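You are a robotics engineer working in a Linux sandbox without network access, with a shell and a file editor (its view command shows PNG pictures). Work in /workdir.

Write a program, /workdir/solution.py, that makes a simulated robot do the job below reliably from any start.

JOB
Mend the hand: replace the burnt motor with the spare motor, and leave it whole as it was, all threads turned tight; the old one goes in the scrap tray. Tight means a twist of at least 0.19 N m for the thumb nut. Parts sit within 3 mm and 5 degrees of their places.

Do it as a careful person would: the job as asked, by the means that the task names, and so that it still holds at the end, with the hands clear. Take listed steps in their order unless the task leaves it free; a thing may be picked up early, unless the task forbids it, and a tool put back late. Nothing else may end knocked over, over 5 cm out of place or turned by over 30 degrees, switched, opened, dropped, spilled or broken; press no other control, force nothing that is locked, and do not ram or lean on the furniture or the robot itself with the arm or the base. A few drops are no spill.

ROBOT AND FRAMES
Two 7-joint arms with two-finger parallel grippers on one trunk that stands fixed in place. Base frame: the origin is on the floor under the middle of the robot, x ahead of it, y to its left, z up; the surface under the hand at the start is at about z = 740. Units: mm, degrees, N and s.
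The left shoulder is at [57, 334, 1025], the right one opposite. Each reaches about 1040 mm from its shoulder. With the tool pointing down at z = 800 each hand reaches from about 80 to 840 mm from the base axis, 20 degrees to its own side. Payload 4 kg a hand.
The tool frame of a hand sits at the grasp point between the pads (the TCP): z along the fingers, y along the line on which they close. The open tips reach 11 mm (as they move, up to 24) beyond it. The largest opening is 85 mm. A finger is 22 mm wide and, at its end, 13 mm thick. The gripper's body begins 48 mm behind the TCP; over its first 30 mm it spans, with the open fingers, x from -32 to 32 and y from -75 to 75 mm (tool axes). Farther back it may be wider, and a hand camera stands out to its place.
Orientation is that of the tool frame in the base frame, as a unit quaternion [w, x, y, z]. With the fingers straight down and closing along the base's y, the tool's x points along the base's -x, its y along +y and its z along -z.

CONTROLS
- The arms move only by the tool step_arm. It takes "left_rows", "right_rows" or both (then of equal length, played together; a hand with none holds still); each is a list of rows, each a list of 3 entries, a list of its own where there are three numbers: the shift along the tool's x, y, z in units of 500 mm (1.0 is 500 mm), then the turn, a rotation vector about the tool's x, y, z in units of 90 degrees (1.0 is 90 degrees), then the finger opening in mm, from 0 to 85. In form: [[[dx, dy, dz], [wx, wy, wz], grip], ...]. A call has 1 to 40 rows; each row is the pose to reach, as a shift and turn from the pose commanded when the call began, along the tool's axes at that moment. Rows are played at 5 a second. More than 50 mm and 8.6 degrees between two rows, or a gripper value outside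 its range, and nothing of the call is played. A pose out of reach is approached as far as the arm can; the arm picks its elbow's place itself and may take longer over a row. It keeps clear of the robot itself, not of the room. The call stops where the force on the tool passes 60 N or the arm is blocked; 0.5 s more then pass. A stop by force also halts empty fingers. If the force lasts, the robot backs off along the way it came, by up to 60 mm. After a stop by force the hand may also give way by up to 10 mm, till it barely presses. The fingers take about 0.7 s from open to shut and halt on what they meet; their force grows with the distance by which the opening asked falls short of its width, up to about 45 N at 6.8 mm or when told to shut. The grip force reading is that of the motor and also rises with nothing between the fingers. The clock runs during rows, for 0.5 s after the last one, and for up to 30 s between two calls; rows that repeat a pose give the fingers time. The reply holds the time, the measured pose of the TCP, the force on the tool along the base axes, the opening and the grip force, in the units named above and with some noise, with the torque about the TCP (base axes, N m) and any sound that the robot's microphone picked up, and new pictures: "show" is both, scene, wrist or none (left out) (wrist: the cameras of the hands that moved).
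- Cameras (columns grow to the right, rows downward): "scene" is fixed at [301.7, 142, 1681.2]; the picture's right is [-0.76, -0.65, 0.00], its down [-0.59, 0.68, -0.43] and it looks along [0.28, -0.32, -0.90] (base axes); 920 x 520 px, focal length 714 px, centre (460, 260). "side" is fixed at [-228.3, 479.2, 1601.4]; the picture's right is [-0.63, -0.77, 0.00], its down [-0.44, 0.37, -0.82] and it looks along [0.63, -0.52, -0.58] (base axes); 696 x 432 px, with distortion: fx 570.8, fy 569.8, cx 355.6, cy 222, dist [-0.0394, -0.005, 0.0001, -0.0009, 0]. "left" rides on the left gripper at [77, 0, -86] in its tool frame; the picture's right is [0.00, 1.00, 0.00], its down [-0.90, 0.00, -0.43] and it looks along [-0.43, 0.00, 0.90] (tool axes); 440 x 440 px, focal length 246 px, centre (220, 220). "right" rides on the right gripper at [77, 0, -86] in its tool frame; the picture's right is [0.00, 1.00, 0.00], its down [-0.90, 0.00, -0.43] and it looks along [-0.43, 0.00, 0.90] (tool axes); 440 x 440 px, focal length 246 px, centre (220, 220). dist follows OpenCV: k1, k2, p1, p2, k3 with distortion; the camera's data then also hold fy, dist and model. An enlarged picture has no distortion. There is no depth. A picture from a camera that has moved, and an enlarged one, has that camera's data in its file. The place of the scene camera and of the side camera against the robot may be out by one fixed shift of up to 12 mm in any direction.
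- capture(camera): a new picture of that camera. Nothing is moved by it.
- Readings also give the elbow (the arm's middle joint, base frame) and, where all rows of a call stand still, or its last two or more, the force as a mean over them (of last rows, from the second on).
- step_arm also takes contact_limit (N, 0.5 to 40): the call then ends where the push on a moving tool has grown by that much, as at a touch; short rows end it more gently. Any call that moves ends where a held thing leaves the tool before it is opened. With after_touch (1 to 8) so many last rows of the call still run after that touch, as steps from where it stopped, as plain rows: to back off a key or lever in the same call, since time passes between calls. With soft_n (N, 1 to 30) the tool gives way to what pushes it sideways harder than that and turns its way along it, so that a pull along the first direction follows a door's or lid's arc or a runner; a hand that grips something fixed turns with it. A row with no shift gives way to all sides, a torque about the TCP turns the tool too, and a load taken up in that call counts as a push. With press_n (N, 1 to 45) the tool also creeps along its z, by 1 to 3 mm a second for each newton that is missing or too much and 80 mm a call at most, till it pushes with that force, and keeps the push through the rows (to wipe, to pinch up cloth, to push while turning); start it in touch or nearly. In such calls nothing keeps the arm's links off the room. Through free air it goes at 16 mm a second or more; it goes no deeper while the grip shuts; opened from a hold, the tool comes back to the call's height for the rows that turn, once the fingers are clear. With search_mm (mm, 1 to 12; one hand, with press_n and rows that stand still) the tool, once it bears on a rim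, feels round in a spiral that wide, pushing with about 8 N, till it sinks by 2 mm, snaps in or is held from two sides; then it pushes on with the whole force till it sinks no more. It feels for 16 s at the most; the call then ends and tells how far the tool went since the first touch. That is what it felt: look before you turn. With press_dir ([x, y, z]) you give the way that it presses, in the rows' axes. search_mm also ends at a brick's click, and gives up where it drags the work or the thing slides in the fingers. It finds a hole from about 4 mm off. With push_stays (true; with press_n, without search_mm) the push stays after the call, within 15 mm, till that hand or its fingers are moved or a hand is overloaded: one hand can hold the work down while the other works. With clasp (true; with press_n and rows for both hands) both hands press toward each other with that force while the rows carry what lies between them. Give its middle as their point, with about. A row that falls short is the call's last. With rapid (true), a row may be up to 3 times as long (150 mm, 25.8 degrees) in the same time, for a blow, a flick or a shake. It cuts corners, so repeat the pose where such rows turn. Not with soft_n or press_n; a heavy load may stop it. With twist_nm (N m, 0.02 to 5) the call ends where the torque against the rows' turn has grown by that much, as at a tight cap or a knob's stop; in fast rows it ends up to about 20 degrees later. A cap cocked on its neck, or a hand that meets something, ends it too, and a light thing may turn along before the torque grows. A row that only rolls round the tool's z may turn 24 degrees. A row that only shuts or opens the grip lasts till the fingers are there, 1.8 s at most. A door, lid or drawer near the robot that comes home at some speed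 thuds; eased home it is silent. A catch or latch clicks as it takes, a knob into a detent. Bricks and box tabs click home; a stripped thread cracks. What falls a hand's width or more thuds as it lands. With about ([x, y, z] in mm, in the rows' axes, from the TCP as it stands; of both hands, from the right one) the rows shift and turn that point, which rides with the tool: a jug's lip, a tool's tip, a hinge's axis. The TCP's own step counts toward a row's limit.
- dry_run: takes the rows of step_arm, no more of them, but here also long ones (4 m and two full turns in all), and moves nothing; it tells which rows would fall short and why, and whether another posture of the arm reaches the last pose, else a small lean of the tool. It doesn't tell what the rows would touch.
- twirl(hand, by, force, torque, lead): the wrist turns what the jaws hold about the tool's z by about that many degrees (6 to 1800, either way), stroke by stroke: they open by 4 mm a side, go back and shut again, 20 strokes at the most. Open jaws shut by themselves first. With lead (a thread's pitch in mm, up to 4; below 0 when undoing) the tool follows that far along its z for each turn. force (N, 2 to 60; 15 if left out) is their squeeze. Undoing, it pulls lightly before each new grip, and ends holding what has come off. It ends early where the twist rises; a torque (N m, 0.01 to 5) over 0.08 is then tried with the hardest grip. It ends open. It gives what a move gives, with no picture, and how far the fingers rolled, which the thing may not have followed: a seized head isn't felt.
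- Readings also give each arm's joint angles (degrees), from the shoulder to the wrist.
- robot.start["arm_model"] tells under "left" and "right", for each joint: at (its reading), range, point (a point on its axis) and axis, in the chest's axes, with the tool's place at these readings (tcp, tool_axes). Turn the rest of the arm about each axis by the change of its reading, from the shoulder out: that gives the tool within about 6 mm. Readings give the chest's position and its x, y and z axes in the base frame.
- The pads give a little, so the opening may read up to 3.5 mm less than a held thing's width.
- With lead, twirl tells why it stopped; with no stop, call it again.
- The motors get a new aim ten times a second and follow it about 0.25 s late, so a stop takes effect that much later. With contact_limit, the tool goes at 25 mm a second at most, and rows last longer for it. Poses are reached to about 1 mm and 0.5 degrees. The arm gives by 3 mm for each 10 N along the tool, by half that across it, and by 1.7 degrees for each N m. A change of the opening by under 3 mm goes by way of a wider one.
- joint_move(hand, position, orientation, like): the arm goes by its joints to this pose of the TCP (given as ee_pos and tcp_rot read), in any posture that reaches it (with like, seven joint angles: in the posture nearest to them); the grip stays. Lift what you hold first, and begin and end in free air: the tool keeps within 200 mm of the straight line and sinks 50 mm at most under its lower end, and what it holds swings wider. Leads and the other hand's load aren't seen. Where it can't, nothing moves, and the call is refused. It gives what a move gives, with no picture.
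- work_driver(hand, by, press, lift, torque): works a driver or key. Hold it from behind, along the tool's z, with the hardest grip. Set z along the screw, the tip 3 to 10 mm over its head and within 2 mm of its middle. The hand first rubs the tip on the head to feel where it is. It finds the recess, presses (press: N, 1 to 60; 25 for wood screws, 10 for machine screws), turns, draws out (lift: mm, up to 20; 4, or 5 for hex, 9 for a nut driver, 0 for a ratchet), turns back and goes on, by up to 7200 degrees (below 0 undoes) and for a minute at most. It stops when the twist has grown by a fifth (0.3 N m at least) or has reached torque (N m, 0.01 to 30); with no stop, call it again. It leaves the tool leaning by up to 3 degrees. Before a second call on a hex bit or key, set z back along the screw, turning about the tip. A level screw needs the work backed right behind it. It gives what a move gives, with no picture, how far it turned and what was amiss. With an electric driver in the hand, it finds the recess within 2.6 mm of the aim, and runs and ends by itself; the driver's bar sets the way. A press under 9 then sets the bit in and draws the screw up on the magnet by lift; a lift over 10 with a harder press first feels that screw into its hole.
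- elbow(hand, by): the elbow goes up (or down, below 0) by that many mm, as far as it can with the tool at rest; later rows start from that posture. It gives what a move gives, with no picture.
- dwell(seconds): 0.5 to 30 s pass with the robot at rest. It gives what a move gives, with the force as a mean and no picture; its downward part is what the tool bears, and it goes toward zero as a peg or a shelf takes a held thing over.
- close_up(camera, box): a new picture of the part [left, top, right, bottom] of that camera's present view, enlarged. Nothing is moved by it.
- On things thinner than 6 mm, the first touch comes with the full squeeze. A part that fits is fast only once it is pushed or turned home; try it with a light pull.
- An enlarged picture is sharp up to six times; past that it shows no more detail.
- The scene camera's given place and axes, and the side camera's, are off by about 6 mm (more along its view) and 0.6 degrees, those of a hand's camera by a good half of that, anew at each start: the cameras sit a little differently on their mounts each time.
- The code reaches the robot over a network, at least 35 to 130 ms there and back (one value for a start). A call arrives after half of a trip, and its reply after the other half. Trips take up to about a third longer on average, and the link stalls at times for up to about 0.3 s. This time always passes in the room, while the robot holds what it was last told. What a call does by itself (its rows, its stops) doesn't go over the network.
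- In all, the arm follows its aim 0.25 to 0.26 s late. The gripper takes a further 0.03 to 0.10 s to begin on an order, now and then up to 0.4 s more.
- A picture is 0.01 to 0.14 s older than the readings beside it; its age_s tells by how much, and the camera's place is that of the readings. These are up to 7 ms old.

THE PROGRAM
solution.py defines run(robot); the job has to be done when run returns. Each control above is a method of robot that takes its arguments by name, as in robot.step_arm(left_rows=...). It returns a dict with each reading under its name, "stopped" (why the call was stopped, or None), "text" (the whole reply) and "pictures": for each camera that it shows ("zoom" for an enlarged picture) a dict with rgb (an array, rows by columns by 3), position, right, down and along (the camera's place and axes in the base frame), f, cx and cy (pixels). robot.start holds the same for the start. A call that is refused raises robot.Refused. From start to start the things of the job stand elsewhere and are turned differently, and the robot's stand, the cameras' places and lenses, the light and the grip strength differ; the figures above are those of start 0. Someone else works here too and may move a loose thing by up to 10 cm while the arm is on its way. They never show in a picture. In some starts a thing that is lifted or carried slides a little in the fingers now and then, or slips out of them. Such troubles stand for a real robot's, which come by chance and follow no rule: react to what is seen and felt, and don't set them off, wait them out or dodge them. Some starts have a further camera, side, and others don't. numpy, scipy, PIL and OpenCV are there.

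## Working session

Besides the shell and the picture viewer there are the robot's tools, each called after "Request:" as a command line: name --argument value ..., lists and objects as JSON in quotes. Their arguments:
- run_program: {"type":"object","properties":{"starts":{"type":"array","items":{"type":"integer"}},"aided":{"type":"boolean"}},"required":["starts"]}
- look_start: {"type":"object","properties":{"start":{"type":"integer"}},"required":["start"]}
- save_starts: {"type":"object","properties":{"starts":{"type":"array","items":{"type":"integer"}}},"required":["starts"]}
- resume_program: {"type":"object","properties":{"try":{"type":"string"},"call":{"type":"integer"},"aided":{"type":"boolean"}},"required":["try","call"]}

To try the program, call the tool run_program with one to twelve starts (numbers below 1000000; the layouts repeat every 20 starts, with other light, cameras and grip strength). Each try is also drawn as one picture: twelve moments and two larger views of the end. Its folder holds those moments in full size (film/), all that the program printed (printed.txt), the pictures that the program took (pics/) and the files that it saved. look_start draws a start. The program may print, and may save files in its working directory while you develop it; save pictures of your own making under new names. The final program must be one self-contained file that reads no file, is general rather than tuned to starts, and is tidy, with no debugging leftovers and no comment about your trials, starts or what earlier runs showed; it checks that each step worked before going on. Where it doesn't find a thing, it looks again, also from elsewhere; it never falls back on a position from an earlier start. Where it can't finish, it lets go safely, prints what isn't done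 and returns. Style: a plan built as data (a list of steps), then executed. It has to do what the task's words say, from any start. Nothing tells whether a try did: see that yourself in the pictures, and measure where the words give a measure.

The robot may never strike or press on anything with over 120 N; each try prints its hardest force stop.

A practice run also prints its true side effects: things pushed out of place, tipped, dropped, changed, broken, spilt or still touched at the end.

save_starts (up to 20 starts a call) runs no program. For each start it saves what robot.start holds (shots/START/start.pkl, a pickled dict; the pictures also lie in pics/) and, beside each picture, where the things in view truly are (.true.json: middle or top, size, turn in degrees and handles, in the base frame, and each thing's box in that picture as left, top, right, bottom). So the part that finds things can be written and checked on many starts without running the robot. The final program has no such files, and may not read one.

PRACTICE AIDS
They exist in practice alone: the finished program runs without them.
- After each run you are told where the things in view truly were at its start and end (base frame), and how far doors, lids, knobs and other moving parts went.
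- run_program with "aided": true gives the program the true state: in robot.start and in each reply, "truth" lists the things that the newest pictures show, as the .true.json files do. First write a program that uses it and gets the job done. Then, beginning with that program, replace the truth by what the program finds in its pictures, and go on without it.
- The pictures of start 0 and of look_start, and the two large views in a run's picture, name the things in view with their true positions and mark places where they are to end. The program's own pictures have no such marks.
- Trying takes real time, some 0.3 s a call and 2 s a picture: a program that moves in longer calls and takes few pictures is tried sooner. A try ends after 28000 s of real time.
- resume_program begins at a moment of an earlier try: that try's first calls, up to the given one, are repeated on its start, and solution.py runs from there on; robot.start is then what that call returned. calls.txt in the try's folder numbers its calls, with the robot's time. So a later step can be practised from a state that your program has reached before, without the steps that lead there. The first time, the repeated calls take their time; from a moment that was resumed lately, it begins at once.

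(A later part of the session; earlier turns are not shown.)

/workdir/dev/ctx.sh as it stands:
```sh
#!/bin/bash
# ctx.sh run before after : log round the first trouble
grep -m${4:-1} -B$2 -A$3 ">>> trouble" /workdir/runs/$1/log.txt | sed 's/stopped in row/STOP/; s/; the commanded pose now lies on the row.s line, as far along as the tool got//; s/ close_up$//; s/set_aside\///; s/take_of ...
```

Request:
run_program --starts '[24,25,26,27,29,30,31,33,35,36]' --aided true

```text
start 24: the program ran to its end; ended at 507 s after 271 calls; force stops 0; side effects: none; picture: runs/015_start24/film.png
truly, at the start (base frame, mm): finger motor middle [514.0, 164.0, 798.0], turned -90.0 degrees; spare motor middle [427.0, 358.0, 764.0], turned -157.0 degrees; drive gear middle [466.0, 155.0, 818.0], turned -90.0 degrees; drive gear middle [514.0, 155.0, 818.0], turned -90.0 degrees; gear guard middle [490.0, 157.0, 838.0], turned -90.0 degrees; thumb nut middle [490.0, 206.0, 838.0], turned -90.0 degrees; thumb nut middle [490.0, 108.0, 838.0], turned -90.0 degrees; burnt motor middle [466.0, 164.0, 798.0], turned -90.0 degrees; scrap tray top [450.0, -150.0, 744.0], turned -90.0 degrees; scrap tray middle [450.0, -150.0, 753.0], turned -90.0 degrees
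truly, at the end (base frame, mm): finger motor middle [514.0, 164.0, 798.0], turned -90.0 degrees; spare motor middle [472.0, 378.0, 757.0], turned 29.0 degrees; drive gear middle [360.0, 162.0, 746.0], turned -119.0 degrees; drive gear middle [514.0, 155.0, 818.0], turned -90.0 degrees; gear guard middle [645.0, 57.0, 751.0], turned -150.0 degrees; thumb nut middle [631.0, 266.0, 747.0], turned -79.0 degrees; thumb nut middle [378.0, 57.0, 747.0], turned 15.0 degrees; burnt motor middle [449.0, -149.0, 768.0], turned -100.0 degrees; scrap tray top [450.0, -150.0, 744.0], turned -90.0 degrees; scrap tray middle [450.0, -150.0, 753.0], turned -90.0 degrees
trouble (take off the second nut): the second nut slipped out of the fingers
trouble (fit the spare motor): the spare motor slipped out of the fingers
trouble (fit the spare motor): the spare motor is nowhere to be seen
trouble (fit the spare motor): the spare motor is nowhere to be seen
trouble (fit the spare motor): the spare motor is nowhere to be seen
trouble (fit the spare motor): the spare motor is nowhere to be seen
not done: fit the spare motor

start 25: the program ran to its end; ended at 815 s after 369 calls; force stops 0; side effects: none; picture: runs/015_start25/film.png
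truly, at the start (base frame, mm): finger motor middle [714.0, 164.0, 798.0], turned -90.0 degrees; spare motor middle [784.0, 319.0, 764.0], turned -30.0 degrees; drive gear middle [666.0, 155.0, 818.0], turned -90.0 degrees; drive gear middle [714.0, 155.0, 818.0], turned -90.0 degrees; gear guard middle [690.0, 157.0, 838.0], turned -90.0 degrees; thumb nut middle [690.0, 206.0, 838.0], turned -90.0 degrees; thumb nut middle [690.0, 108.0, 838.0], turned -90.0 degrees; burnt motor middle [666.0, 164.0, 798.0], turned -90.0 degrees; scrap tray top [650.0, -150.0, 744.0], turned -90.0 degrees; scrap tray middle [650.0, -150.0, 753.0], turned -90.0 degrees
truly, at the end (base frame, mm): finger motor middle [714.0, 164.0, 798.0], turned -90.0 degrees; spare motor middle [666.0, 164.0, 798.0], turned -90.0 degrees; drive gear middle [666.0, 155.0, 818.0], turned -89.0 degrees; drive gear middle [714.0, 155.0, 818.0], turned -90.0 degrees; gear guard middle [691.0, 156.0, 838.0], turned -90.0 degrees; thumb nut middle [690.0, 206.0, 838.0], turned 43.0 degrees; thumb nut middle [690.0, 108.0, 838.0], turned 35.0 degrees; burnt motor middle [647.0, -145.0, 768.0], turned -60.0 degrees; scrap tray top [650.0, -150.0, 744.0], turned -90.0 degrees; scrap tray middle [650.0, -150.0, 753.0], turned -90.0 degrees; leaflet middle [1065.0, 41.0, 873.0], turned -85.0 degrees
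the first nut is turned to 0.33 N m
the second nut is turned to 0.33 N m

start 26: the program ran to its end; ended at 750 s after 345 calls; force stops 0; side effects: none; picture: runs/015_start26/film.png
truly, at the start (base frame, mm): finger motor middle [614.0, 114.0, 798.0], turned -90.0 degrees; spare motor middle [721.0, 205.0, 764.0], turned 86.0 degrees; drive gear middle [566.0, 105.0, 818.0], turned -90.0 degrees; drive gear middle [614.0, 105.0, 818.0], turned -90.0 degrees; gear guard middle [590.0, 107.0, 838.0], turned -90.0 degrees; thumb nut middle [590.0, 156.0, 838.0], turned -90.0 degrees; thumb nut middle [590.0, 58.0, 838.0], turned -90.0 degrees; burnt motor middle [566.0, 114.0, 798.0], turned -90.0 degrees; scrap tray top [550.0, -200.0, 744.0], turned -90.0 degrees; scrap tray middle [550.0, -200.0, 753.0], turned -90.0 degrees
truly, at the end (base frame, mm): finger motor middle [614.0, 114.0, 798.0], turned -90.0 degrees; spare motor middle [566.0, 114.0, 798.0], turned -90.0 degrees; drive gear middle [567.0, 106.0, 818.0], turned -89.0 degrees; drive gear middle [614.0, 105.0, 818.0], turned -90.0 degrees; gear guard middle [591.0, 106.0, 838.0], turned -90.0 degrees; thumb nut middle [590.0, 156.0, 838.0], turned -132.0 degrees; thumb nut middle [590.0, 58.0, 838.0], turned 33.0 degrees; burnt motor middle [549.0, -195.0, 768.0], turned -62.0 degrees; scrap tray top [550.0, -200.0, 744.0], turned -90.0 degrees; scrap tray middle [550.0, -200.0, 753.0], turned -90.0 degrees; leaflet middle [929.0, 18.0, 873.0], turned -103.0 degrees
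the first nut is turned to 0.36 N m
the second nut is turned to 0.31 N m

start 27: the program ran to its end; ended at 742 s after 342 calls; force stops 0; side effects: none; picture: runs/015_start27/film.png
truly, at the start (base frame, mm): finger motor middle [564.0, 164.0, 798.0], turned -90.0 degrees; spare motor middle [418.0, 152.0, 764.0], turned -18.0 degrees; drive gear middle [516.0, 155.0, 818.0], turned -90.0 degrees; drive gear middle [564.0, 155.0, 818.0], turned -90.0 degrees; gear guard middle [540.0, 157.0, 838.0], turned -90.0 degrees; thumb nut middle [540.0, 206.0, 838.0], turned -90.0 degrees; thumb nut middle [540.0, 108.0, 838.0], turned -90.0 degrees; burnt motor middle [516.0, 164.0, 798.0], turned -90.0 degrees; scrap tray top [500.0, -150.0, 744.0], turned -90.0 degrees; scrap tray middle [500.0, -150.0, 753.0], turned -90.0 degrees
truly, at the end (base frame, mm): finger motor middle [564.0, 164.0, 798.0], turned -90.0 degrees; spare motor middle [516.0, 164.0, 798.0], turned -90.0 degrees; drive gear middle [517.0, 155.0, 818.0], turned -89.0 degrees; drive gear middle [564.0, 155.0, 818.0], turned -90.0 degrees; gear guard middle [541.0, 156.0, 838.0], turned -90.0 degrees; thumb nut middle [540.0, 206.0, 838.0], turned 11.0 degrees; thumb nut middle [540.0, 108.0, 838.0], turned -6.0 degrees; burnt motor middle [501.0, -151.0, 768.0], turned -80.0 degrees; scrap tray top [500.0, -150.0, 744.0], turned -90.0 degrees; scrap tray middle [500.0, -150.0, 753.0], turned -90.0 degrees; leaflet middle [876.0, 134.0, 873.0], turned -97.0 degrees
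the first nut is turned to 0.28 N m
the second nut is turned to 0.30 N m

start 29: the program crashed; ended at 370 s after 169 calls; force stops 0; side effects: none; picture: runs/015_start29/film.png
truly, at the start (base frame, mm): finger motor middle [564.0, 114.0, 798.0], turned -90.0 degrees; spare motor middle [661.0, 237.0, 764.0], turned 88.0 degrees; drive gear middle [516.0, 105.0, 818.0], turned -90.0 degrees; drive gear middle [564.0, 105.0, 818.0], turned -90.0 degrees; gear guard middle [540.0, 107.0, 838.0], turned -90.0 degrees; thumb nut middle [540.0, 156.0, 838.0], turned -90.0 degrees; thumb nut middle [540.0, 58.0, 838.0], turned -90.0 degrees; burnt motor middle [516.0, 114.0, 798.0], turned -90.0 degrees; scrap tray top [500.0, -200.0, 744.0], turned -90.0 degrees; scrap tray middle [500.0, -200.0, 753.0], turned -90.0 degrees
truly, at the end (base frame, mm): finger motor middle [564.0, 114.0, 798.0], turned -90.0 degrees; spare motor middle [661.0, 237.0, 764.0], turned 88.0 degrees; drive gear middle [516.0, 105.0, 818.0], turned -90.0 degrees; drive gear middle [564.0, 105.0, 818.0], turned -90.0 degrees; gear guard middle [551.0, 347.0, 751.0], turned -92.0 degrees; thumb nut middle [411.0, 173.0, 747.0], turned -152.0 degrees; thumb nut middle [426.0, 8.0, 747.0], turned -115.0 degrees; burnt motor middle [516.0, 114.0, 798.0], turned -90.0 degrees; scrap tray top [500.0, -200.0, 744.0], turned -90.0 degrees; leaflet middle [877.0, 87.0, 873.0], turned -84.0 degrees
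trouble (take off the guard): something is in the way of the guard on the table
trouble (take off the guard): something is in the way of the guard on the table
trouble (take off the guard): something is in the way of the guard on the table
trouble (take off the guard): something is in the way of the guard on the table
trouble (take off the guard): something is in the way of the guard on the table
trouble (put down what is held): the guard slipped out of the fingers
Traceback (most recent call last):
  File "solution.py", line 1427, in run
    let_go(bench); print('not done:', step[0]); break
    ~~~~~~^^^^^^^
  File "solution.py", line 1325, in let_go
    if bench.load is not None and not carry_out(bench, "put down what is held", Bench.park):
                                      ~~~~~~~~~^^^^^^^^^^^^^^^^^^^^^^^^^^^^^^^^^^^^^^^^^^^^
  File "solution.py", line 1314, in carry_out
    action(bench, *arguments)
    ~~~~~~^^^^^^^^^^^^^^^^^^^
  File "solution.py", line 965, in park
    part, spot = self.load, self.choose_spot()
                            ~~~~~~~~~~~~~~~~^^
  File "solution.py", line 945, in choose_spot
    kind, yaw = part.kind, (arm.aim @ self.hold).yaw
                ^^^^^^^^^
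AttributeError: 'NoneType' object has no attribute 'kind'

start 30: the program ran to its end; ended at 836 s after 397 calls; force stops 0; side effects: none; picture: runs/015_start30/film.png
truly, at the start (base frame, mm): finger motor middle [664.0, 14.0, 798.0], turned -90.0 degrees; spare motor middle [625.0, 174.0, 764.0], turned 170.0 degrees; drive gear middle [616.0, 5.0, 818.0], turned -90.0 degrees; drive gear middle [664.0, 5.0, 818.0], turned -90.0 degrees; gear guard middle [640.0, 7.0, 838.0], turned -90.0 degrees; thumb nut middle [640.0, 56.0, 838.0], turned -90.0 degrees; thumb nut middle [640.0, -42.0, 838.0], turned -90.0 degrees; burnt motor middle [616.0, 14.0, 798.0], turned -90.0 degrees; scrap tray top [600.0, -300.0, 744.0], turned -90.0 degrees; scrap tray middle [600.0, -300.0, 753.0], turned -90.0 degrees
truly, at the end (base frame, mm): finger motor middle [664.0, 14.0, 798.0], turned -90.0 degrees; spare motor middle [616.0, 14.0, 798.0], turned -90.0 degrees; drive gear middle [617.0, 5.0, 818.0], turned -89.0 degrees; drive gear middle [664.0, 5.0, 818.0], turned -90.0 degrees; gear guard middle [641.0, 6.0, 838.0], turned -90.0 degrees; thumb nut middle [640.0, 56.0, 838.0], turned -170.0 degrees; thumb nut middle [640.0, -42.0, 838.0], turned 12.0 degrees; burnt motor middle [596.0, -299.0, 768.0], turned -41.0 degrees; scrap tray top [600.0, -300.0, 744.0], turned -90.0 degrees; scrap tray middle [600.0, -300.0, 753.0], turned -90.0 degrees; leaflet middle [994.0, 90.0, 873.0], turned -86.0 degrees
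trouble (take off the first nut): the first nut slipped out of the fingers
trouble (take off the guard): the guard slipped out of the fingers
trouble (fit the guard): the guard slipped out of the fingers
the first nut is turned to 0.35 N m
the second nut is turned to 0.29 N m

start 31: the program ran to its end; ended at 812 s after 379 calls; force stops 0; side effects: none; picture: runs/015_start31/film.png
truly, at the start (base frame, mm): finger motor middle [614.0, 14.0, 798.0], turned -90.0 degrees; spare motor middle [467.0, 60.0, 764.0], turned -57.0 degrees; drive gear middle [566.0, 5.0, 818.0], turned -90.0 degrees; drive gear middle [614.0, 5.0, 818.0], turned -90.0 degrees; gear guard middle [590.0, 7.0, 838.0], turned -90.0 degrees; thumb nut middle [590.0, 56.0, 838.0], turned -90.0 degrees; thumb nut middle [590.0, -42.0, 838.0], turned -90.0 degrees; burnt motor middle [566.0, 14.0, 798.0], turned -90.0 degrees; scrap tray top [550.0, -300.0, 744.0], turned -90.0 degrees; scrap tray middle [550.0, -300.0, 753.0], turned -90.0 degrees
truly, at the end (base frame, mm): finger motor middle [614.0, 14.0, 798.0], turned -90.0 degrees; spare motor middle [566.0, 14.0, 798.0], turned -90.0 degrees; drive gear middle [566.0, 5.0, 818.0], turned -90.0 degrees; drive gear middle [614.0, 5.0, 818.0], turned -90.0 degrees; gear guard middle [590.0, 7.0, 838.0], turned -90.0 degrees; thumb nut middle [590.0, 56.0, 838.0], turned 29.0 degrees; thumb nut middle [590.0, -42.0, 838.0], turned 99.0 degrees; burnt motor middle [550.0, -294.0, 768.0], turned -83.0 degrees; scrap tray top [550.0, -300.0, 744.0], turned -90.0 degrees; scrap tray middle [550.0, -300.0, 753.0], turned -90.0 degrees; leaflet middle [909.0, -13.0, 873.0], turned -73.0 degrees
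trouble (take off the second nut): the second nut slipped out of the fingers
trouble (fit the guard): the fingers shut to 0.2 mm, not on the guard
the first nut is turned to 0.33 N m
the second nut is turned to 0.29 N m

start 33: the program ran to its end; ended at 731 s after 350 calls; force stops 0; side effects: none; picture: runs/015_start33/film.png
truly, at the start (base frame, mm): finger motor middle [564.0, 164.0, 798.0], turned -90.0 degrees; spare motor middle [446.0, 92.0, 764.0], turned -148.0 degrees; drive gear middle [516.0, 155.0, 818.0], turned -90.0 degrees; drive gear middle [564.0, 155.0, 818.0], turned -90.0 degrees; gear guard middle [540.0, 157.0, 838.0], turned -90.0 degrees; thumb nut middle [540.0, 206.0, 838.0], turned -90.0 degrees; thumb nut middle [540.0, 108.0, 838.0], turned -90.0 degrees; burnt motor middle [516.0, 164.0, 798.0], turned -90.0 degrees; scrap tray top [500.0, -150.0, 744.0], turned -90.0 degrees; scrap tray middle [500.0, -150.0, 753.0], turned -90.0 degrees
truly, at the end (base frame, mm): finger motor middle [564.0, 164.0, 798.0], turned -90.0 degrees; spare motor middle [516.0, 164.0, 798.0], turned -90.0 degrees; drive gear middle [517.0, 155.0, 818.0], turned -89.0 degrees; drive gear middle [564.0, 155.0, 818.0], turned -90.0 degrees; gear guard middle [540.0, 156.0, 838.0], turned -90.0 degrees; thumb nut middle [540.0, 206.0, 838.0], turned 5.0 degrees; thumb nut middle [540.0, 108.0, 838.0], turned -25.0 degrees; burnt motor middle [500.0, -150.0, 768.0], turned -80.0 degrees; scrap tray top [500.0, -150.0, 744.0], turned -90.0 degrees; scrap tray middle [500.0, -150.0, 753.0], turned -90.0 degrees; leaflet middle [882.0, 230.0, 873.0], turned -69.0 degrees
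the first nut is turned to 0.32 N m
the second nut is turned to 0.30 N m

start 35: the program ran to its end; ended at 724 s after 351 calls; force stops 0; side effects: none; picture: runs/015_start35/film.png
truly, at the start (base frame, mm): finger motor middle [514.0, 214.0, 798.0], turned -90.0 degrees; spare motor middle [370.0, 488.0, 764.0], turned -168.0 degrees; drive gear middle [466.0, 205.0, 818.0], turned -90.0 degrees; drive gear middle [514.0, 205.0, 818.0], turned -90.0 degrees; gear guard middle [490.0, 207.0, 838.0], turned -90.0 degrees; thumb nut middle [490.0, 256.0, 838.0], turned -90.0 degrees; thumb nut middle [490.0, 158.0, 838.0], turned -90.0 degrees; burnt motor middle [466.0, 214.0, 798.0], turned -90.0 degrees; scrap tray top [450.0, -100.0, 744.0], turned -90.0 degrees; scrap tray middle [450.0, -100.0, 753.0], turned -90.0 degrees; leaflet middle [770.0, 273.0, 873.0], turned -69.0 degrees
truly, at the end (base frame, mm): finger motor middle [514.0, 214.0, 798.0], turned -90.0 degrees; spare motor middle [466.0, 214.0, 798.0], turned -90.0 degrees; drive gear middle [466.0, 206.0, 818.0], turned -89.0 degrees; drive gear middle [514.0, 205.0, 818.0], turned -90.0 degrees; gear guard middle [491.0, 206.0, 838.0], turned -90.0 degrees; thumb nut middle [490.0, 256.0, 838.0], turned -126.0 degrees; thumb nut middle [490.0, 158.0, 838.0], turned 2.0 degrees; burnt motor middle [451.0, -100.0, 768.0], turned -100.0 degrees; scrap tray top [450.0, -100.0, 744.0], turned -90.0 degrees; leaflet middle [770.0, 273.0, 873.0], turned -69.0 degrees; scrap tray middle [450.0, -100.0, 753.0], turned -90.0 degrees
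the first nut is turned to 0.46 N m
the second nut is turned to 0.34 N m

start 36: the program ran to its end; ended at 712 s after 342 calls; force stops 0; side effects: none; picture: runs/015_start36/film.png
truly, at the start (base frame, mm): finger motor middle [514.0, 164.0, 798.0], turned -90.0 degrees; spare motor middle [627.0, 349.0, 764.0], turned 174.0 degrees; drive gear middle [466.0, 155.0, 818.0], turned -90.0 degrees; drive gear middle [514.0, 155.0, 818.0], turned -90.0 degrees; gear guard middle [490.0, 157.0, 838.0], turned -90.0 degrees; thumb nut middle [490.0, 206.0, 838.0], turned -90.0 degrees; thumb nut middle [490.0, 108.0, 838.0], turned -90.0 degrees; burnt motor middle [466.0, 164.0, 798.0], turned -90.0 degrees; scrap tray top [450.0, -150.0, 744.0], turned -90.0 degrees; scrap tray middle [450.0, -150.0, 753.0], turned -90.0 degrees
truly, at the end (base frame, mm): finger motor middle [514.0, 164.0, 798.0], turned -90.0 degrees; spare motor middle [466.0, 164.0, 798.0], turned -90.0 degrees; drive gear middle [466.0, 154.0, 818.0], turned -89.0 degrees; drive gear middle [514.0, 155.0, 818.0], turned -90.0 degrees; gear guard middle [491.0, 156.0, 838.0], turned -90.0 degrees; thumb nut middle [490.0, 206.0, 838.0], turned -108.0 degrees; thumb nut middle [490.0, 108.0, 838.0], turned 36.0 degrees; burnt motor middle [449.0, -151.0, 768.0], turned -100.0 degrees; scrap tray top [450.0, -150.0, 744.0], turned -90.0 degrees; scrap tray middle [450.0, -150.0, 753.0], turned -90.0 degrees; leaflet middle [824.0, 258.0, 873.0], turned -82.0 degrees
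the first nut is turned to 0.35 N m
the second nut is turned to 0.33 N m
```

```bash
cd /workdir/runs; W=170 ../dev/ctx.sh 015_start29 22 16; echo; grep -B7 -A1 "slipped\|shut to" 015_start{24,30,31}/log.txt | grep -v "match\|truth" | sed 's/015_start//; s/.log.txt//; s/set_aside\///; s/take_off\///; s/; the commanded.*//; s/ y-\?[0-9.]* l/ l/; s/ q -\?[0-9.]*//; s/ F \[.*\] T -\?[0-9.]*//' | grep -v close_up | cut -c1-140
```

```text
   match brass guess ([426.0, 8.3, 739.4], 4.8, 0.0) -> ([426.5, 8.9, 739.6], 4.8, 0.0) 0.89
      truth thumb nut [426.0, 8.0, 747.0] -115.0 0 fit-true [0.5, 0.9, -0.4] guess-true [0.0, 0.3, -0.6]
>>> done: take off the second nut
===== 5 take off the guard after call 132
133 290.8 take/travel 2 [424.5, 6.9, 881.2] y4.9 l0.3 q 128.2 F [-0.6, 0.0, 0.1] T 0.01 w 37.4 0.1 
134 293.8 take/travel 12 [540.4, 108.2, 881.5] y90.0 l0.5 q 73.5 F [-0.6, 0.3, 0.9] T -0.02 w 22.0 0.1 
135 take/see/close_up
   match black guess ([540.3, 107.3, 826.4], -90.0, 0.0) -> ([540.8, 108.0, 826.1], -90.3, 0.0) 0.65
      truth gear guard [541.0, 108.0, 838.0] -90.0 0 fit-true [-0.2, -0.0, -0.9] guess-true [-0.7, -0.7, -0.6]
136 296.4 take/creep 9 [540.9, 107.6, 856.5] y89.9 l0.2 q 74.1 F [-0.5, 0.9, -0.9] T -0.03 w 22.0 0.2 
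137 297.4 take/jaws 1 [540.9, 107.6, 856.5] y89.9 l0.2 q 74.1 F [1.4, 0.1, -1.0] T -0.02 w 14.0 43.3 
138 299.2 lift/move 6 [540.6, 108.7, 877.5] y89.9 l0.3 q 73.6 F [-0.1, 0.6, -0.8] T -0.02 w 14.0 43.3 
139 300.4 park/set_down/travel 1 [540.6, 109.8, 887.0] y89.9 l0.2 q 73.5 F [0.1, -0.6, -1.2] T -0.02 w 14.0 43.4 
140 303.4 park/set_down/travel 12 [485.1, 382.0, 887.3] y89.9 l0.1 q 106.0 F [-0.5, 0.4, -0.4] T -0.03 w 14.0 44.3 
141 304.8 park/set_down/travel 4 [485.4, 381.5, 825.9] y89.9 l0.2 q 108.2 F [0.2, 0.3, 0.0] T -0.03 w 14.0 43.3 
142 park/set_down/see_hold/close_up
   match black guess ([485.3, 381.9, 795.5], -90.1, 0.2) -> ([485.1, 381.3, 793.3], -89.8, 0.4) 0.51
      truth gear guard [485.0, 382.0, 805.0] -90.0 0 fit-true [0.1, -0.6, -0.7] guess-true [0.3, -0.2, 1.5]
   match black guess ([485.3, 381.9, 795.5], -90.1, 0.2) -> ([484.7, 379.4, 795.0], -90.0, 5.7) 0.42
      truth gear guard [485.0, 382.0, 805.0] -90.0 0 fit-true [-0.2, -1.5, 1.0] guess-true [0.3, -0.2, 1.5]
   hold [-0.3, -0.0, 30.4] -> [2.2, 0.6, 30.9] turn [0.0, 5.8, -0.1]
143 308.6 park/set_down/creep 20 [485.9, 381.6, 777.9] y89.5 l5.4 q 104.3 F [0.7, -0.7, 0.2] T 0.01 w 14.0 44.1 STOP 14 : TOUCH
>>> trouble (take off the guard): something is in the way of the guard on the table
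144 309.4 withdraw/jaws 1 [485.9, 381.7, 777.9] y89.5 l5.4 q 104.3 F [0.4, 0.4, -0.6] T 0.02 w 14.0 43.3 
145 314.5 withdraw/move 23 [485.5, 380.8, 889.1] y89.5 l5.4 q 100.4 F [0.4, 0.6, -0.7] T 0.02 w 14.0 44.0 
146 316.7 park/set_down/travel 7 [622.0, 382.0, 827.7] y89.5 l6.0 q 100.3 F [1.3, 0.4, -0.3] T 0.02 w 14.0 43.1 
147 park/set_down/see_hold/close_up
   match black guess ([621.3, 383.1, 796.8], -90.4, 0.2) -> ([621.9, 384.5, 795.8], -90.7, 0.8) 0.43
      truth gear guard [622.0, 384.0, 807.0] -91.0 6 fit-true [-0.0, 0.3, -0.2] guess-true [-0.6, -1.0, 0.8]
   hold [2.2, 0.6, 30.9] -> [2.2, 0.6, 30.9] turn [0.0, 0.0, 0.0]
148 320.2 park/set_down/creep 20 [621.2, 382.4, 777.9] y89.5 l5.8 q 101.5 F [-0.5, 0.8, 1.4] T -0.03 w 14.0 43.3 STOP 14 : TOUCH
>>> trouble (take off the guard): something is in the way of the guard on the table
149 321.0 withdraw/jaws 1 [621.2, 382.3, 777.9] y89.5 l5.8 q 101.5 F [-0.4, 0.2, -0.1] T -0.02 w 14.0 43.6 
150 326.2 withdraw/move 23 [620.4, 380.8, 889.8] y89.5 l5.9 q 99.8 F [-0.4, 0.8, -0.5] T 0.01 w 14.0 43.8 
151 328.1 park/set_down/travel 5 [696.5, 365.7, 828.7] y59.7 l6.0 q 124.6 F [-0.2, 0.3, -1.2] T 0.01 w 14.0 43.7 
152 park/set_down/see_hold/close_up
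   match black guess ([696.6, 366.9, 797.8], -120.2, 0.2) -> ([697.2, 366.8, 797.6], -120.1, 0.7) 0.4
      truth gear guard [698.0, 368.0, 807.0] -120.0 6 fit-true [-0.8, -1.3, 1.6] guess-true [-1.4, -1.1, 1.8]
   hold [2.2, 0.6, 30.9] -> [2.2, 0.6, 30.9] turn [0.0, 0.0, 0.0]

24-116 253.7 unscrew/jaws 1 [491.1, 108.0, 862.8] l0.2 w 23.2 25.1 
24-117 258.8 unscrew/roll 14 [490.5, 107.0, 864.4] l0.1 w 22.3 21.1 
24-118 260.5 unscrew/holds_fast/move 6 [490.5, 106.1, 872.0] l0.1 w 22.3 21.0 
24-119 261.5 unscrew/jaws 1 [490.6, 106.1, 871.9] l0.1 w 22.3 49.4 
24-120 263.1 lift/move 5 [490.8, 106.5, 890.1] l0.1 w 22.3 50.1 
24-121 268.8 park/set_down/travel 21 [426.9, 79.1, 870.8] l0.3 w 22.3 49.1 
24-122 272.0 park/set_down/travel 17 [390.2, 63.0, 858.8] l0.3 w 0.0 41.5 stopped in row 14 : the held thing left the tool
24:>>> trouble (take off the second nut): the second nut slipped out of the fingers
24-123 272.8 withdraw/jaws 1 [390.2, 62.9, 858.9] l0.3 w 0.0 41.3 
--
24-191 381.1 fit/fetch/take/creep 11 [426.3, 357.4, 786.7] l0.2 w 33.5 0.0 
24-192 382.3 fit/fetch/take/jaws 1 [426.0, 357.4, 787.8] l0.2 w 18.0 51.8 
24-193 384.7 fit/fetch/lift/move 9 [426.3, 356.8, 821.3] l0.1 w 10.7 1.9 
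24-194 385.9 fit/insert/set_down/travel 3 [427.2, 356.8, 822.1] l0.1 w 0.0 41.7 stopped in row 1 : the held thing left the tool
24:>>> trouble (fit the spare motor): the spare motor slipped out of the fingers
24-195 386.7 withdraw/jaws 1 [426.2, 356.9, 821.0] l0.2 w 0.0 41.3 
--
30-70 144.5 unscrew/regrip_nut/roll 14 [639.0, 55.3, 863.1] l0.4 w 28.1 0.0 
30-71 146.0 unscrew/jaws 1 [638.9, 55.9, 863.5] l0.3 w 23.3 27.7 
30-72 151.3 unscrew/roll 14 [639.0, 56.3, 865.0] l0.3 w 23.3 27.7 
30-73 153.1 unscrew/holds_fast/move 6 [638.6, 55.7, 873.3] l0.3 w 23.3 27.6 
30-74 154.4 unscrew/jaws 1 [638.7, 55.8, 873.0] l0.3 w 23.3 46.5 
30-75 156.0 lift/move 5 [639.3, 55.7, 890.4] l0.3 w 23.3 46.5 
30-76 158.9 park/set_down/travel 6 [509.3, 72.9, 853.8] l0.3 w 0.1 38.4 heard: thud | stopped in row 6 : the held thing left the tool
30:>>> trouble (take off the first nut): the first nut slipped out of the fingers
30-77 159.7 withdraw/jaws 1 [509.3, 72.9, 853.8] l0.3 w 0.1 38.9 
--
30-152 346.0 park/set_down/travel 11 [751.0, 235.3, 888.9] l0.0 w 13.8 47.4 
30-153 347.4 park/set_down/travel 4 [751.0, 235.3, 829.4] l0.1 w 13.8 48.0 
30-   hold [-0.3, 0.0, 31.2] -> [-0.3, 0.0, 31.2] turn [0.0, 0.0, 0.0]
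30-155 350.7 park/set_down/creep 20 [749.4, 236.8, 785.9] l0.1 w 0.0 37.6 stopped in row 12 : TOUCH
30:>>> trouble (take off the guard): the guard slipped out of the fingers
30-156 351.4 withdraw/jaws 1 [749.3, 236.7, 785.9] l0.1 w 0.0 37.6 
--
30-251 516.0 fit/fetch/take/creep 14 [750.1, 237.9, 770.4] l0.2 w 29.8 0.0 
30-252 517.2 fit/fetch/take/jaws 1 [750.1, 237.9, 770.5] l0.2 w 13.8 47.8 
30-253 520.4 fit/fetch/lift/move 13 [750.9, 237.6, 821.2] l0.0 w 13.8 47.7 
30-254 522.4 fit/insert/set_down/travel 3 [750.1, 238.1, 887.1] l0.2 w 13.8 47.8 
30-255 525.0 fit/insert/set_down/travel 11 [662.9, 57.4, 886.3] l0.3 w 0.2 37.5 stopped in row 10 : the held thing left the tool
30:>>> trouble (fit the guard): the guard slipped out of the fingers
30-256 525.8 withdraw/jaws 1 [664.4, 60.6, 886.1] l0.1 w 0.2 38.1 
--
31-119 282.1 unscrew/jaws 1 [590.2, -41.9, 864.6] l0.4 w 23.3 31.0 
31-120 287.7 unscrew/roll 14 [590.6, -42.1, 866.1] l0.3 w 23.3 24.1 
31-121 289.6 unscrew/holds_fast/move 6 [590.3, -39.8, 875.3] l0.3 w 23.3 24.3 
31-122 290.9 unscrew/jaws 1 [589.5, -40.6, 875.0] l0.2 w 23.3 39.2 
31-123 292.6 lift/move 5 [590.8, -40.2, 891.7] l0.2 w 23.3 38.7 
31-124 298.4 park/set_down/travel 21 [527.7, -68.9, 871.2] l0.3 w 23.3 38.9 
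31-125 302.3 park/set_down/travel 17 [482.9, -90.5, 857.4] l0.3 w 0.0 30.3 stopped in row 17 : the held thing left the tool
31:>>> trouble (take off the second nut): the second nut slipped out of the fingers
31-126 303.1 withdraw/jaws 1 [482.9, -90.5, 857.3] l0.3 w 0.0 30.5 
--
31-219 463.5 fit/fetch/take/travel 8 [656.2, 282.6, 882.7] l0.1 w 29.7 0.1 
31-220 464.7 fit/fetch/take/travel 3 [654.6, 282.7, 822.7] l0.3 w 29.7 0.1 
31-222 468.5 fit/fetch/take/creep 14 [655.9, 283.9, 770.8] l0.1 w 29.7 0.1 
31-223 469.8 fit/fetch/take/jaws 1 [655.9, 283.9, 770.9] l0.1 w 0.2 31.4 
31:>>> trouble (fit the guard): the fingers shut to 0.2 mm, not on the guard
31-224 470.6 withdraw/jaws 1 [655.9, 283.9, 770.8] l0.1 w 0.2 31.4 
```

```bash
cd /workdir/runs; for s in 24 25 26 27 29 30 31 33 35 36; do awk -v s=$s '/see_hold/{n=$1; f=1} f&&/truth/{t=$0} /   hold/{sub(/.*truth /,"",t); split(t,a,"fit-true"); g=a[2]; sub(/.*guess-true/,"",g); gsub(/[\[\],]/,"",g); split(g,v," "); if (v[1]^2+v[2]^2+v[3]^2>2.2 || $0!~/turn \[-?0.0, -?0.0, -?0.0\]/) print s,n,t,$0; f=0; t=""}' 015_start$s/log.txt; done | cut -c1-230
```

```text
24 137 thumb nut [375.0, 58.0, 805.0] 14.0 180 fit-true [-1.1, -0.8, -3.7] guess-true [-2.3, -1.2, -1.0]    hold [-0.3, -0.0, 26.8] -> [-0.3, -0.0, 26.8] turn [0.0, 0.0, 0.0]
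24 151 gear guard [644.0, 57.0, 811.0] -150.0 0 fit-true [0.0, -0.1, -1.9] guess-true [0.5, 0.1, -1.5]    hold [-0.6, -0.0, 29.8] -> [-0.6, -0.0, 29.8] turn [0.0, 0.0, 0.0]
25 78 thumb nut [560.0, 223.0, 803.0] -169.0 0 fit-true [-0.9, -0.0, -0.9] guess-true [0.1, -0.4, -0.7]    hold [0.0, 0.0, 27.0] -> [1.1, -0.3, 27.2] turn [0.0, 0.5, -0.0]
25 128 thumb nut [573.0, 57.0, 806.0] -84.0 0 fit-true [0.3, -0.3, -1.3] guess-true [1.0, -0.2, -1.4]    hold [0.0, 0.0, 27.0] -> [0.0, 0.0, 27.0] turn [0.0, 0.0, 0.0]
25 142 gear guard [636.0, 432.0, 810.0] -90.0 0 fit-true [-0.3, 0.6, -2.4] guess-true [-0.3, 0.3, -1.7]    hold [-1.1, 0.0, 30.7] -> [-1.1, 0.0, 30.7] turn [0.0, 0.0, 0.0]
25 157 drive gear [558.0, 146.0, 805.0] -120.0 1 fit-true [0.5, 0.5, -1.7] guess-true [0.4, 0.4, -1.5]    hold [-1.0, -0.0, 24.6] -> [-1.0, -0.0, 24.6] turn [0.0, 0.0, 0.0]
25 231 gear guard [690.0, 158.0, 864.0] -90.0 0 fit-true [0.2, -0.9, -1.6] guess-true [0.1, -0.5, -1.7]    hold [0.6, -0.0, 30.9] -> [0.6, -0.0, 30.9] turn [0.0, 0.0, 0.0]
25 311 thumb nut [691.0, 106.0, 860.0] 60.0 1 fit-true [-0.4, 0.3, -1.0] guess-true [-0.6, 0.9, -1.2]    hold [0.1, -0.0, 27.7] -> [0.1, -0.0, 27.7] turn [0.0, 0.0, 0.0]
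26 78 thumb nut [460.0, 174.0, 806.0] -138.0 0 fit-true [-0.0, 0.9, 0.3] guess-true [0.8, -0.3, 0.2]    hold [0.0, 0.0, 27.0] -> [1.3, 0.3, 26.9] turn [0.0, -0.3, 0.0]
26 220 gear guard [589.0, 108.0, 863.0] -90.0 0 fit-true [-0.9, 0.1, -0.2] guess-true [-0.2, -0.5, -0.5]    hold [1.3, 0.0, 29.2] -> [1.0, -0.6, 28.9] turn [0.0, -4.7, 0.3]
27 78 thumb nut [682.0, 267.0, 808.0] 177.0 1 fit-true [0.3, -0.3, -0.5] guess-true [0.2, -0.2, -1.5]    hold [0.0, 0.0, 27.0] -> [0.0, 0.0, 27.0] turn [0.0, 0.0, 0.0]
27 128 thumb nut [424.0, 55.0, 804.0] -134.0 0 fit-true [-0.4, -0.2, -0.5] guess-true [0.3, 0.3, -1.5]    hold [0.0, 0.0, 27.0] -> [0.0, 0.0, 27.0] turn [0.0, 0.0, 0.0]
27 142 gear guard [648.0, 417.0, 811.0] -90.0 0 fit-true [-0.0, 0.5, -1.8] guess-true [-0.0, -0.3, -2.4]    hold [-1.0, -0.0, 31.3] -> [-1.8, 0.0, 30.7] turn [-0.2, 0.1, 0.1]
29 78 thumb nut [410.0, 174.0, 805.0] -152.0 1 fit-true [0.5, 0.3, -1.0] guess-true [1.0, -0.3, -1.2]    hold [0.0, 0.0, 27.0] -> [0.0, 0.0, 27.0] turn [0.0, 0.0, 0.0]
29 142 gear guard [485.0, 382.0, 805.0] -90.0 0 fit-true [-0.2, -1.5, 1.0] guess-true [0.3, -0.2, 1.5]    hold [-0.3, -0.0, 30.4] -> [2.2, 0.6, 30.9] turn [0.0, 5.8, -0.1]
29 152 gear guard [698.0, 368.0, 807.0] -120.0 6 fit-true [-0.8, -1.3, 1.6] guess-true [-1.4, -1.1, 1.8]    hold [2.2, 0.6, 30.9] -> [2.2, 0.6, 30.9] turn [0.0, 0.0, 0.0]
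29 157 gear guard [442.0, 310.0, 806.0] -120.0 6 fit-true [-0.3, 0.1, 0.5] guess-true [-1.4, -0.7, 1.6]    hold [2.2, 0.6, 30.9] -> [2.2, 0.6, 30.9] turn [0.0, 0.0, 0.0]
29 162 gear guard [548.0, 337.0, 807.0] -150.0 5 fit-true [-0.1, -0.1, -0.2] guess-true [-1.3, -0.4, 1.2]    hold [2.2, 0.6, 30.9] -> [2.2, 0.6, 30.9] turn [0.0, 0.0, 0.0]
31 77 thumb nut [476.0, 163.0, 804.0] -161.0 0 fit-true [0.2, 0.8, -0.5] guess-true [0.4, -0.4, -0.3]    hold [0.0, 0.0, 27.0] -> [1.0, 0.5, 27.2] turn [0.0, -0.4, 0.0]
31 184 burnt motor [549.0, -291.0, 827.0] -80.0 19 fit-true [0.2, -0.0, 2.3] guess-true [-0.1, 1.4, 4.1]    hold [-0.8, 0.0, 48.2] -> [-0.8, 0.0, 48.2] turn [0.0, 0.0, 0.0]
33 78 thumb nut [680.0, 251.0, 807.0] 177.0 1 fit-true [0.7, 0.4, -1.7] guess-true [0.6, 0.4, -2.9]    hold [0.0, 0.0, 27.0] -> [0.0, 0.0, 27.0] turn [0.0, 0.0, 0.0]
33 128 thumb nut [665.0, 57.0, 807.0] -93.0 1 fit-true [0.1, 0.1, -1.4] guess-true [0.5, 0.6, -2.7]    hold [0.0, 0.0, 27.0] -> [0.0, 0.0, 27.0] turn [0.0, 0.0, 0.0]
33 172 burnt motor [501.0, -148.0, 827.0] -80.0 0 fit-true [0.3, 0.1, -1.9] guess-true [-0.1, -1.3, -0.9]    hold [0.1, -0.0, 48.6] -> [0.1, -0.0, 48.6] turn [0.0, 0.0, 0.0]
33 223 gear guard [539.0, 156.0, 863.0] -90.0 0 fit-true [0.4, 0.4, -1.8] guess-true [-0.2, 0.5, -1.6]    hold [0.9, -0.0, 31.3] -> [0.9, -0.0, 31.3] turn [0.0, 0.0, 0.0]
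33 301 thumb nut [540.0, 107.0, 859.0] -4.0 1 fit-true [0.4, 0.4, -1.5] guess-true [-0.3, 0.8, -1.5]    hold [0.0, 0.0, 26.5] -> [0.0, 0.0, 26.5] turn [0.0, 0.0, 0.0]
35 129 thumb nut [375.0, 107.0, 806.0] -118.0 1 fit-true [-0.3, 0.3, -0.4] guess-true [-0.2, 0.5, -1.5]    hold [0.0, 0.0, 27.0] -> [0.0, 0.0, 27.0] turn [0.0, 0.0, 0.0]
35 219 gear guard [490.0, 208.0, 863.0] -90.0 0 fit-true [0.4, -0.9, -0.5] guess-true [0.1, -1.6, -0.7]    hold [1.0, -0.0, 31.5] -> [1.0, -0.0, 31.5] turn [0.0, 0.0, 0.0]
36 79 thumb nut [361.0, 207.0, 806.0] -149.0 1 fit-true [-0.4, 0.1, -0.7] guess-true [-0.7, 0.4, -2.0]    hold [0.0, 0.0, 27.0] -> [-0.4, -0.1, 25.7] turn [0.0, -0.0, -0.0]
```

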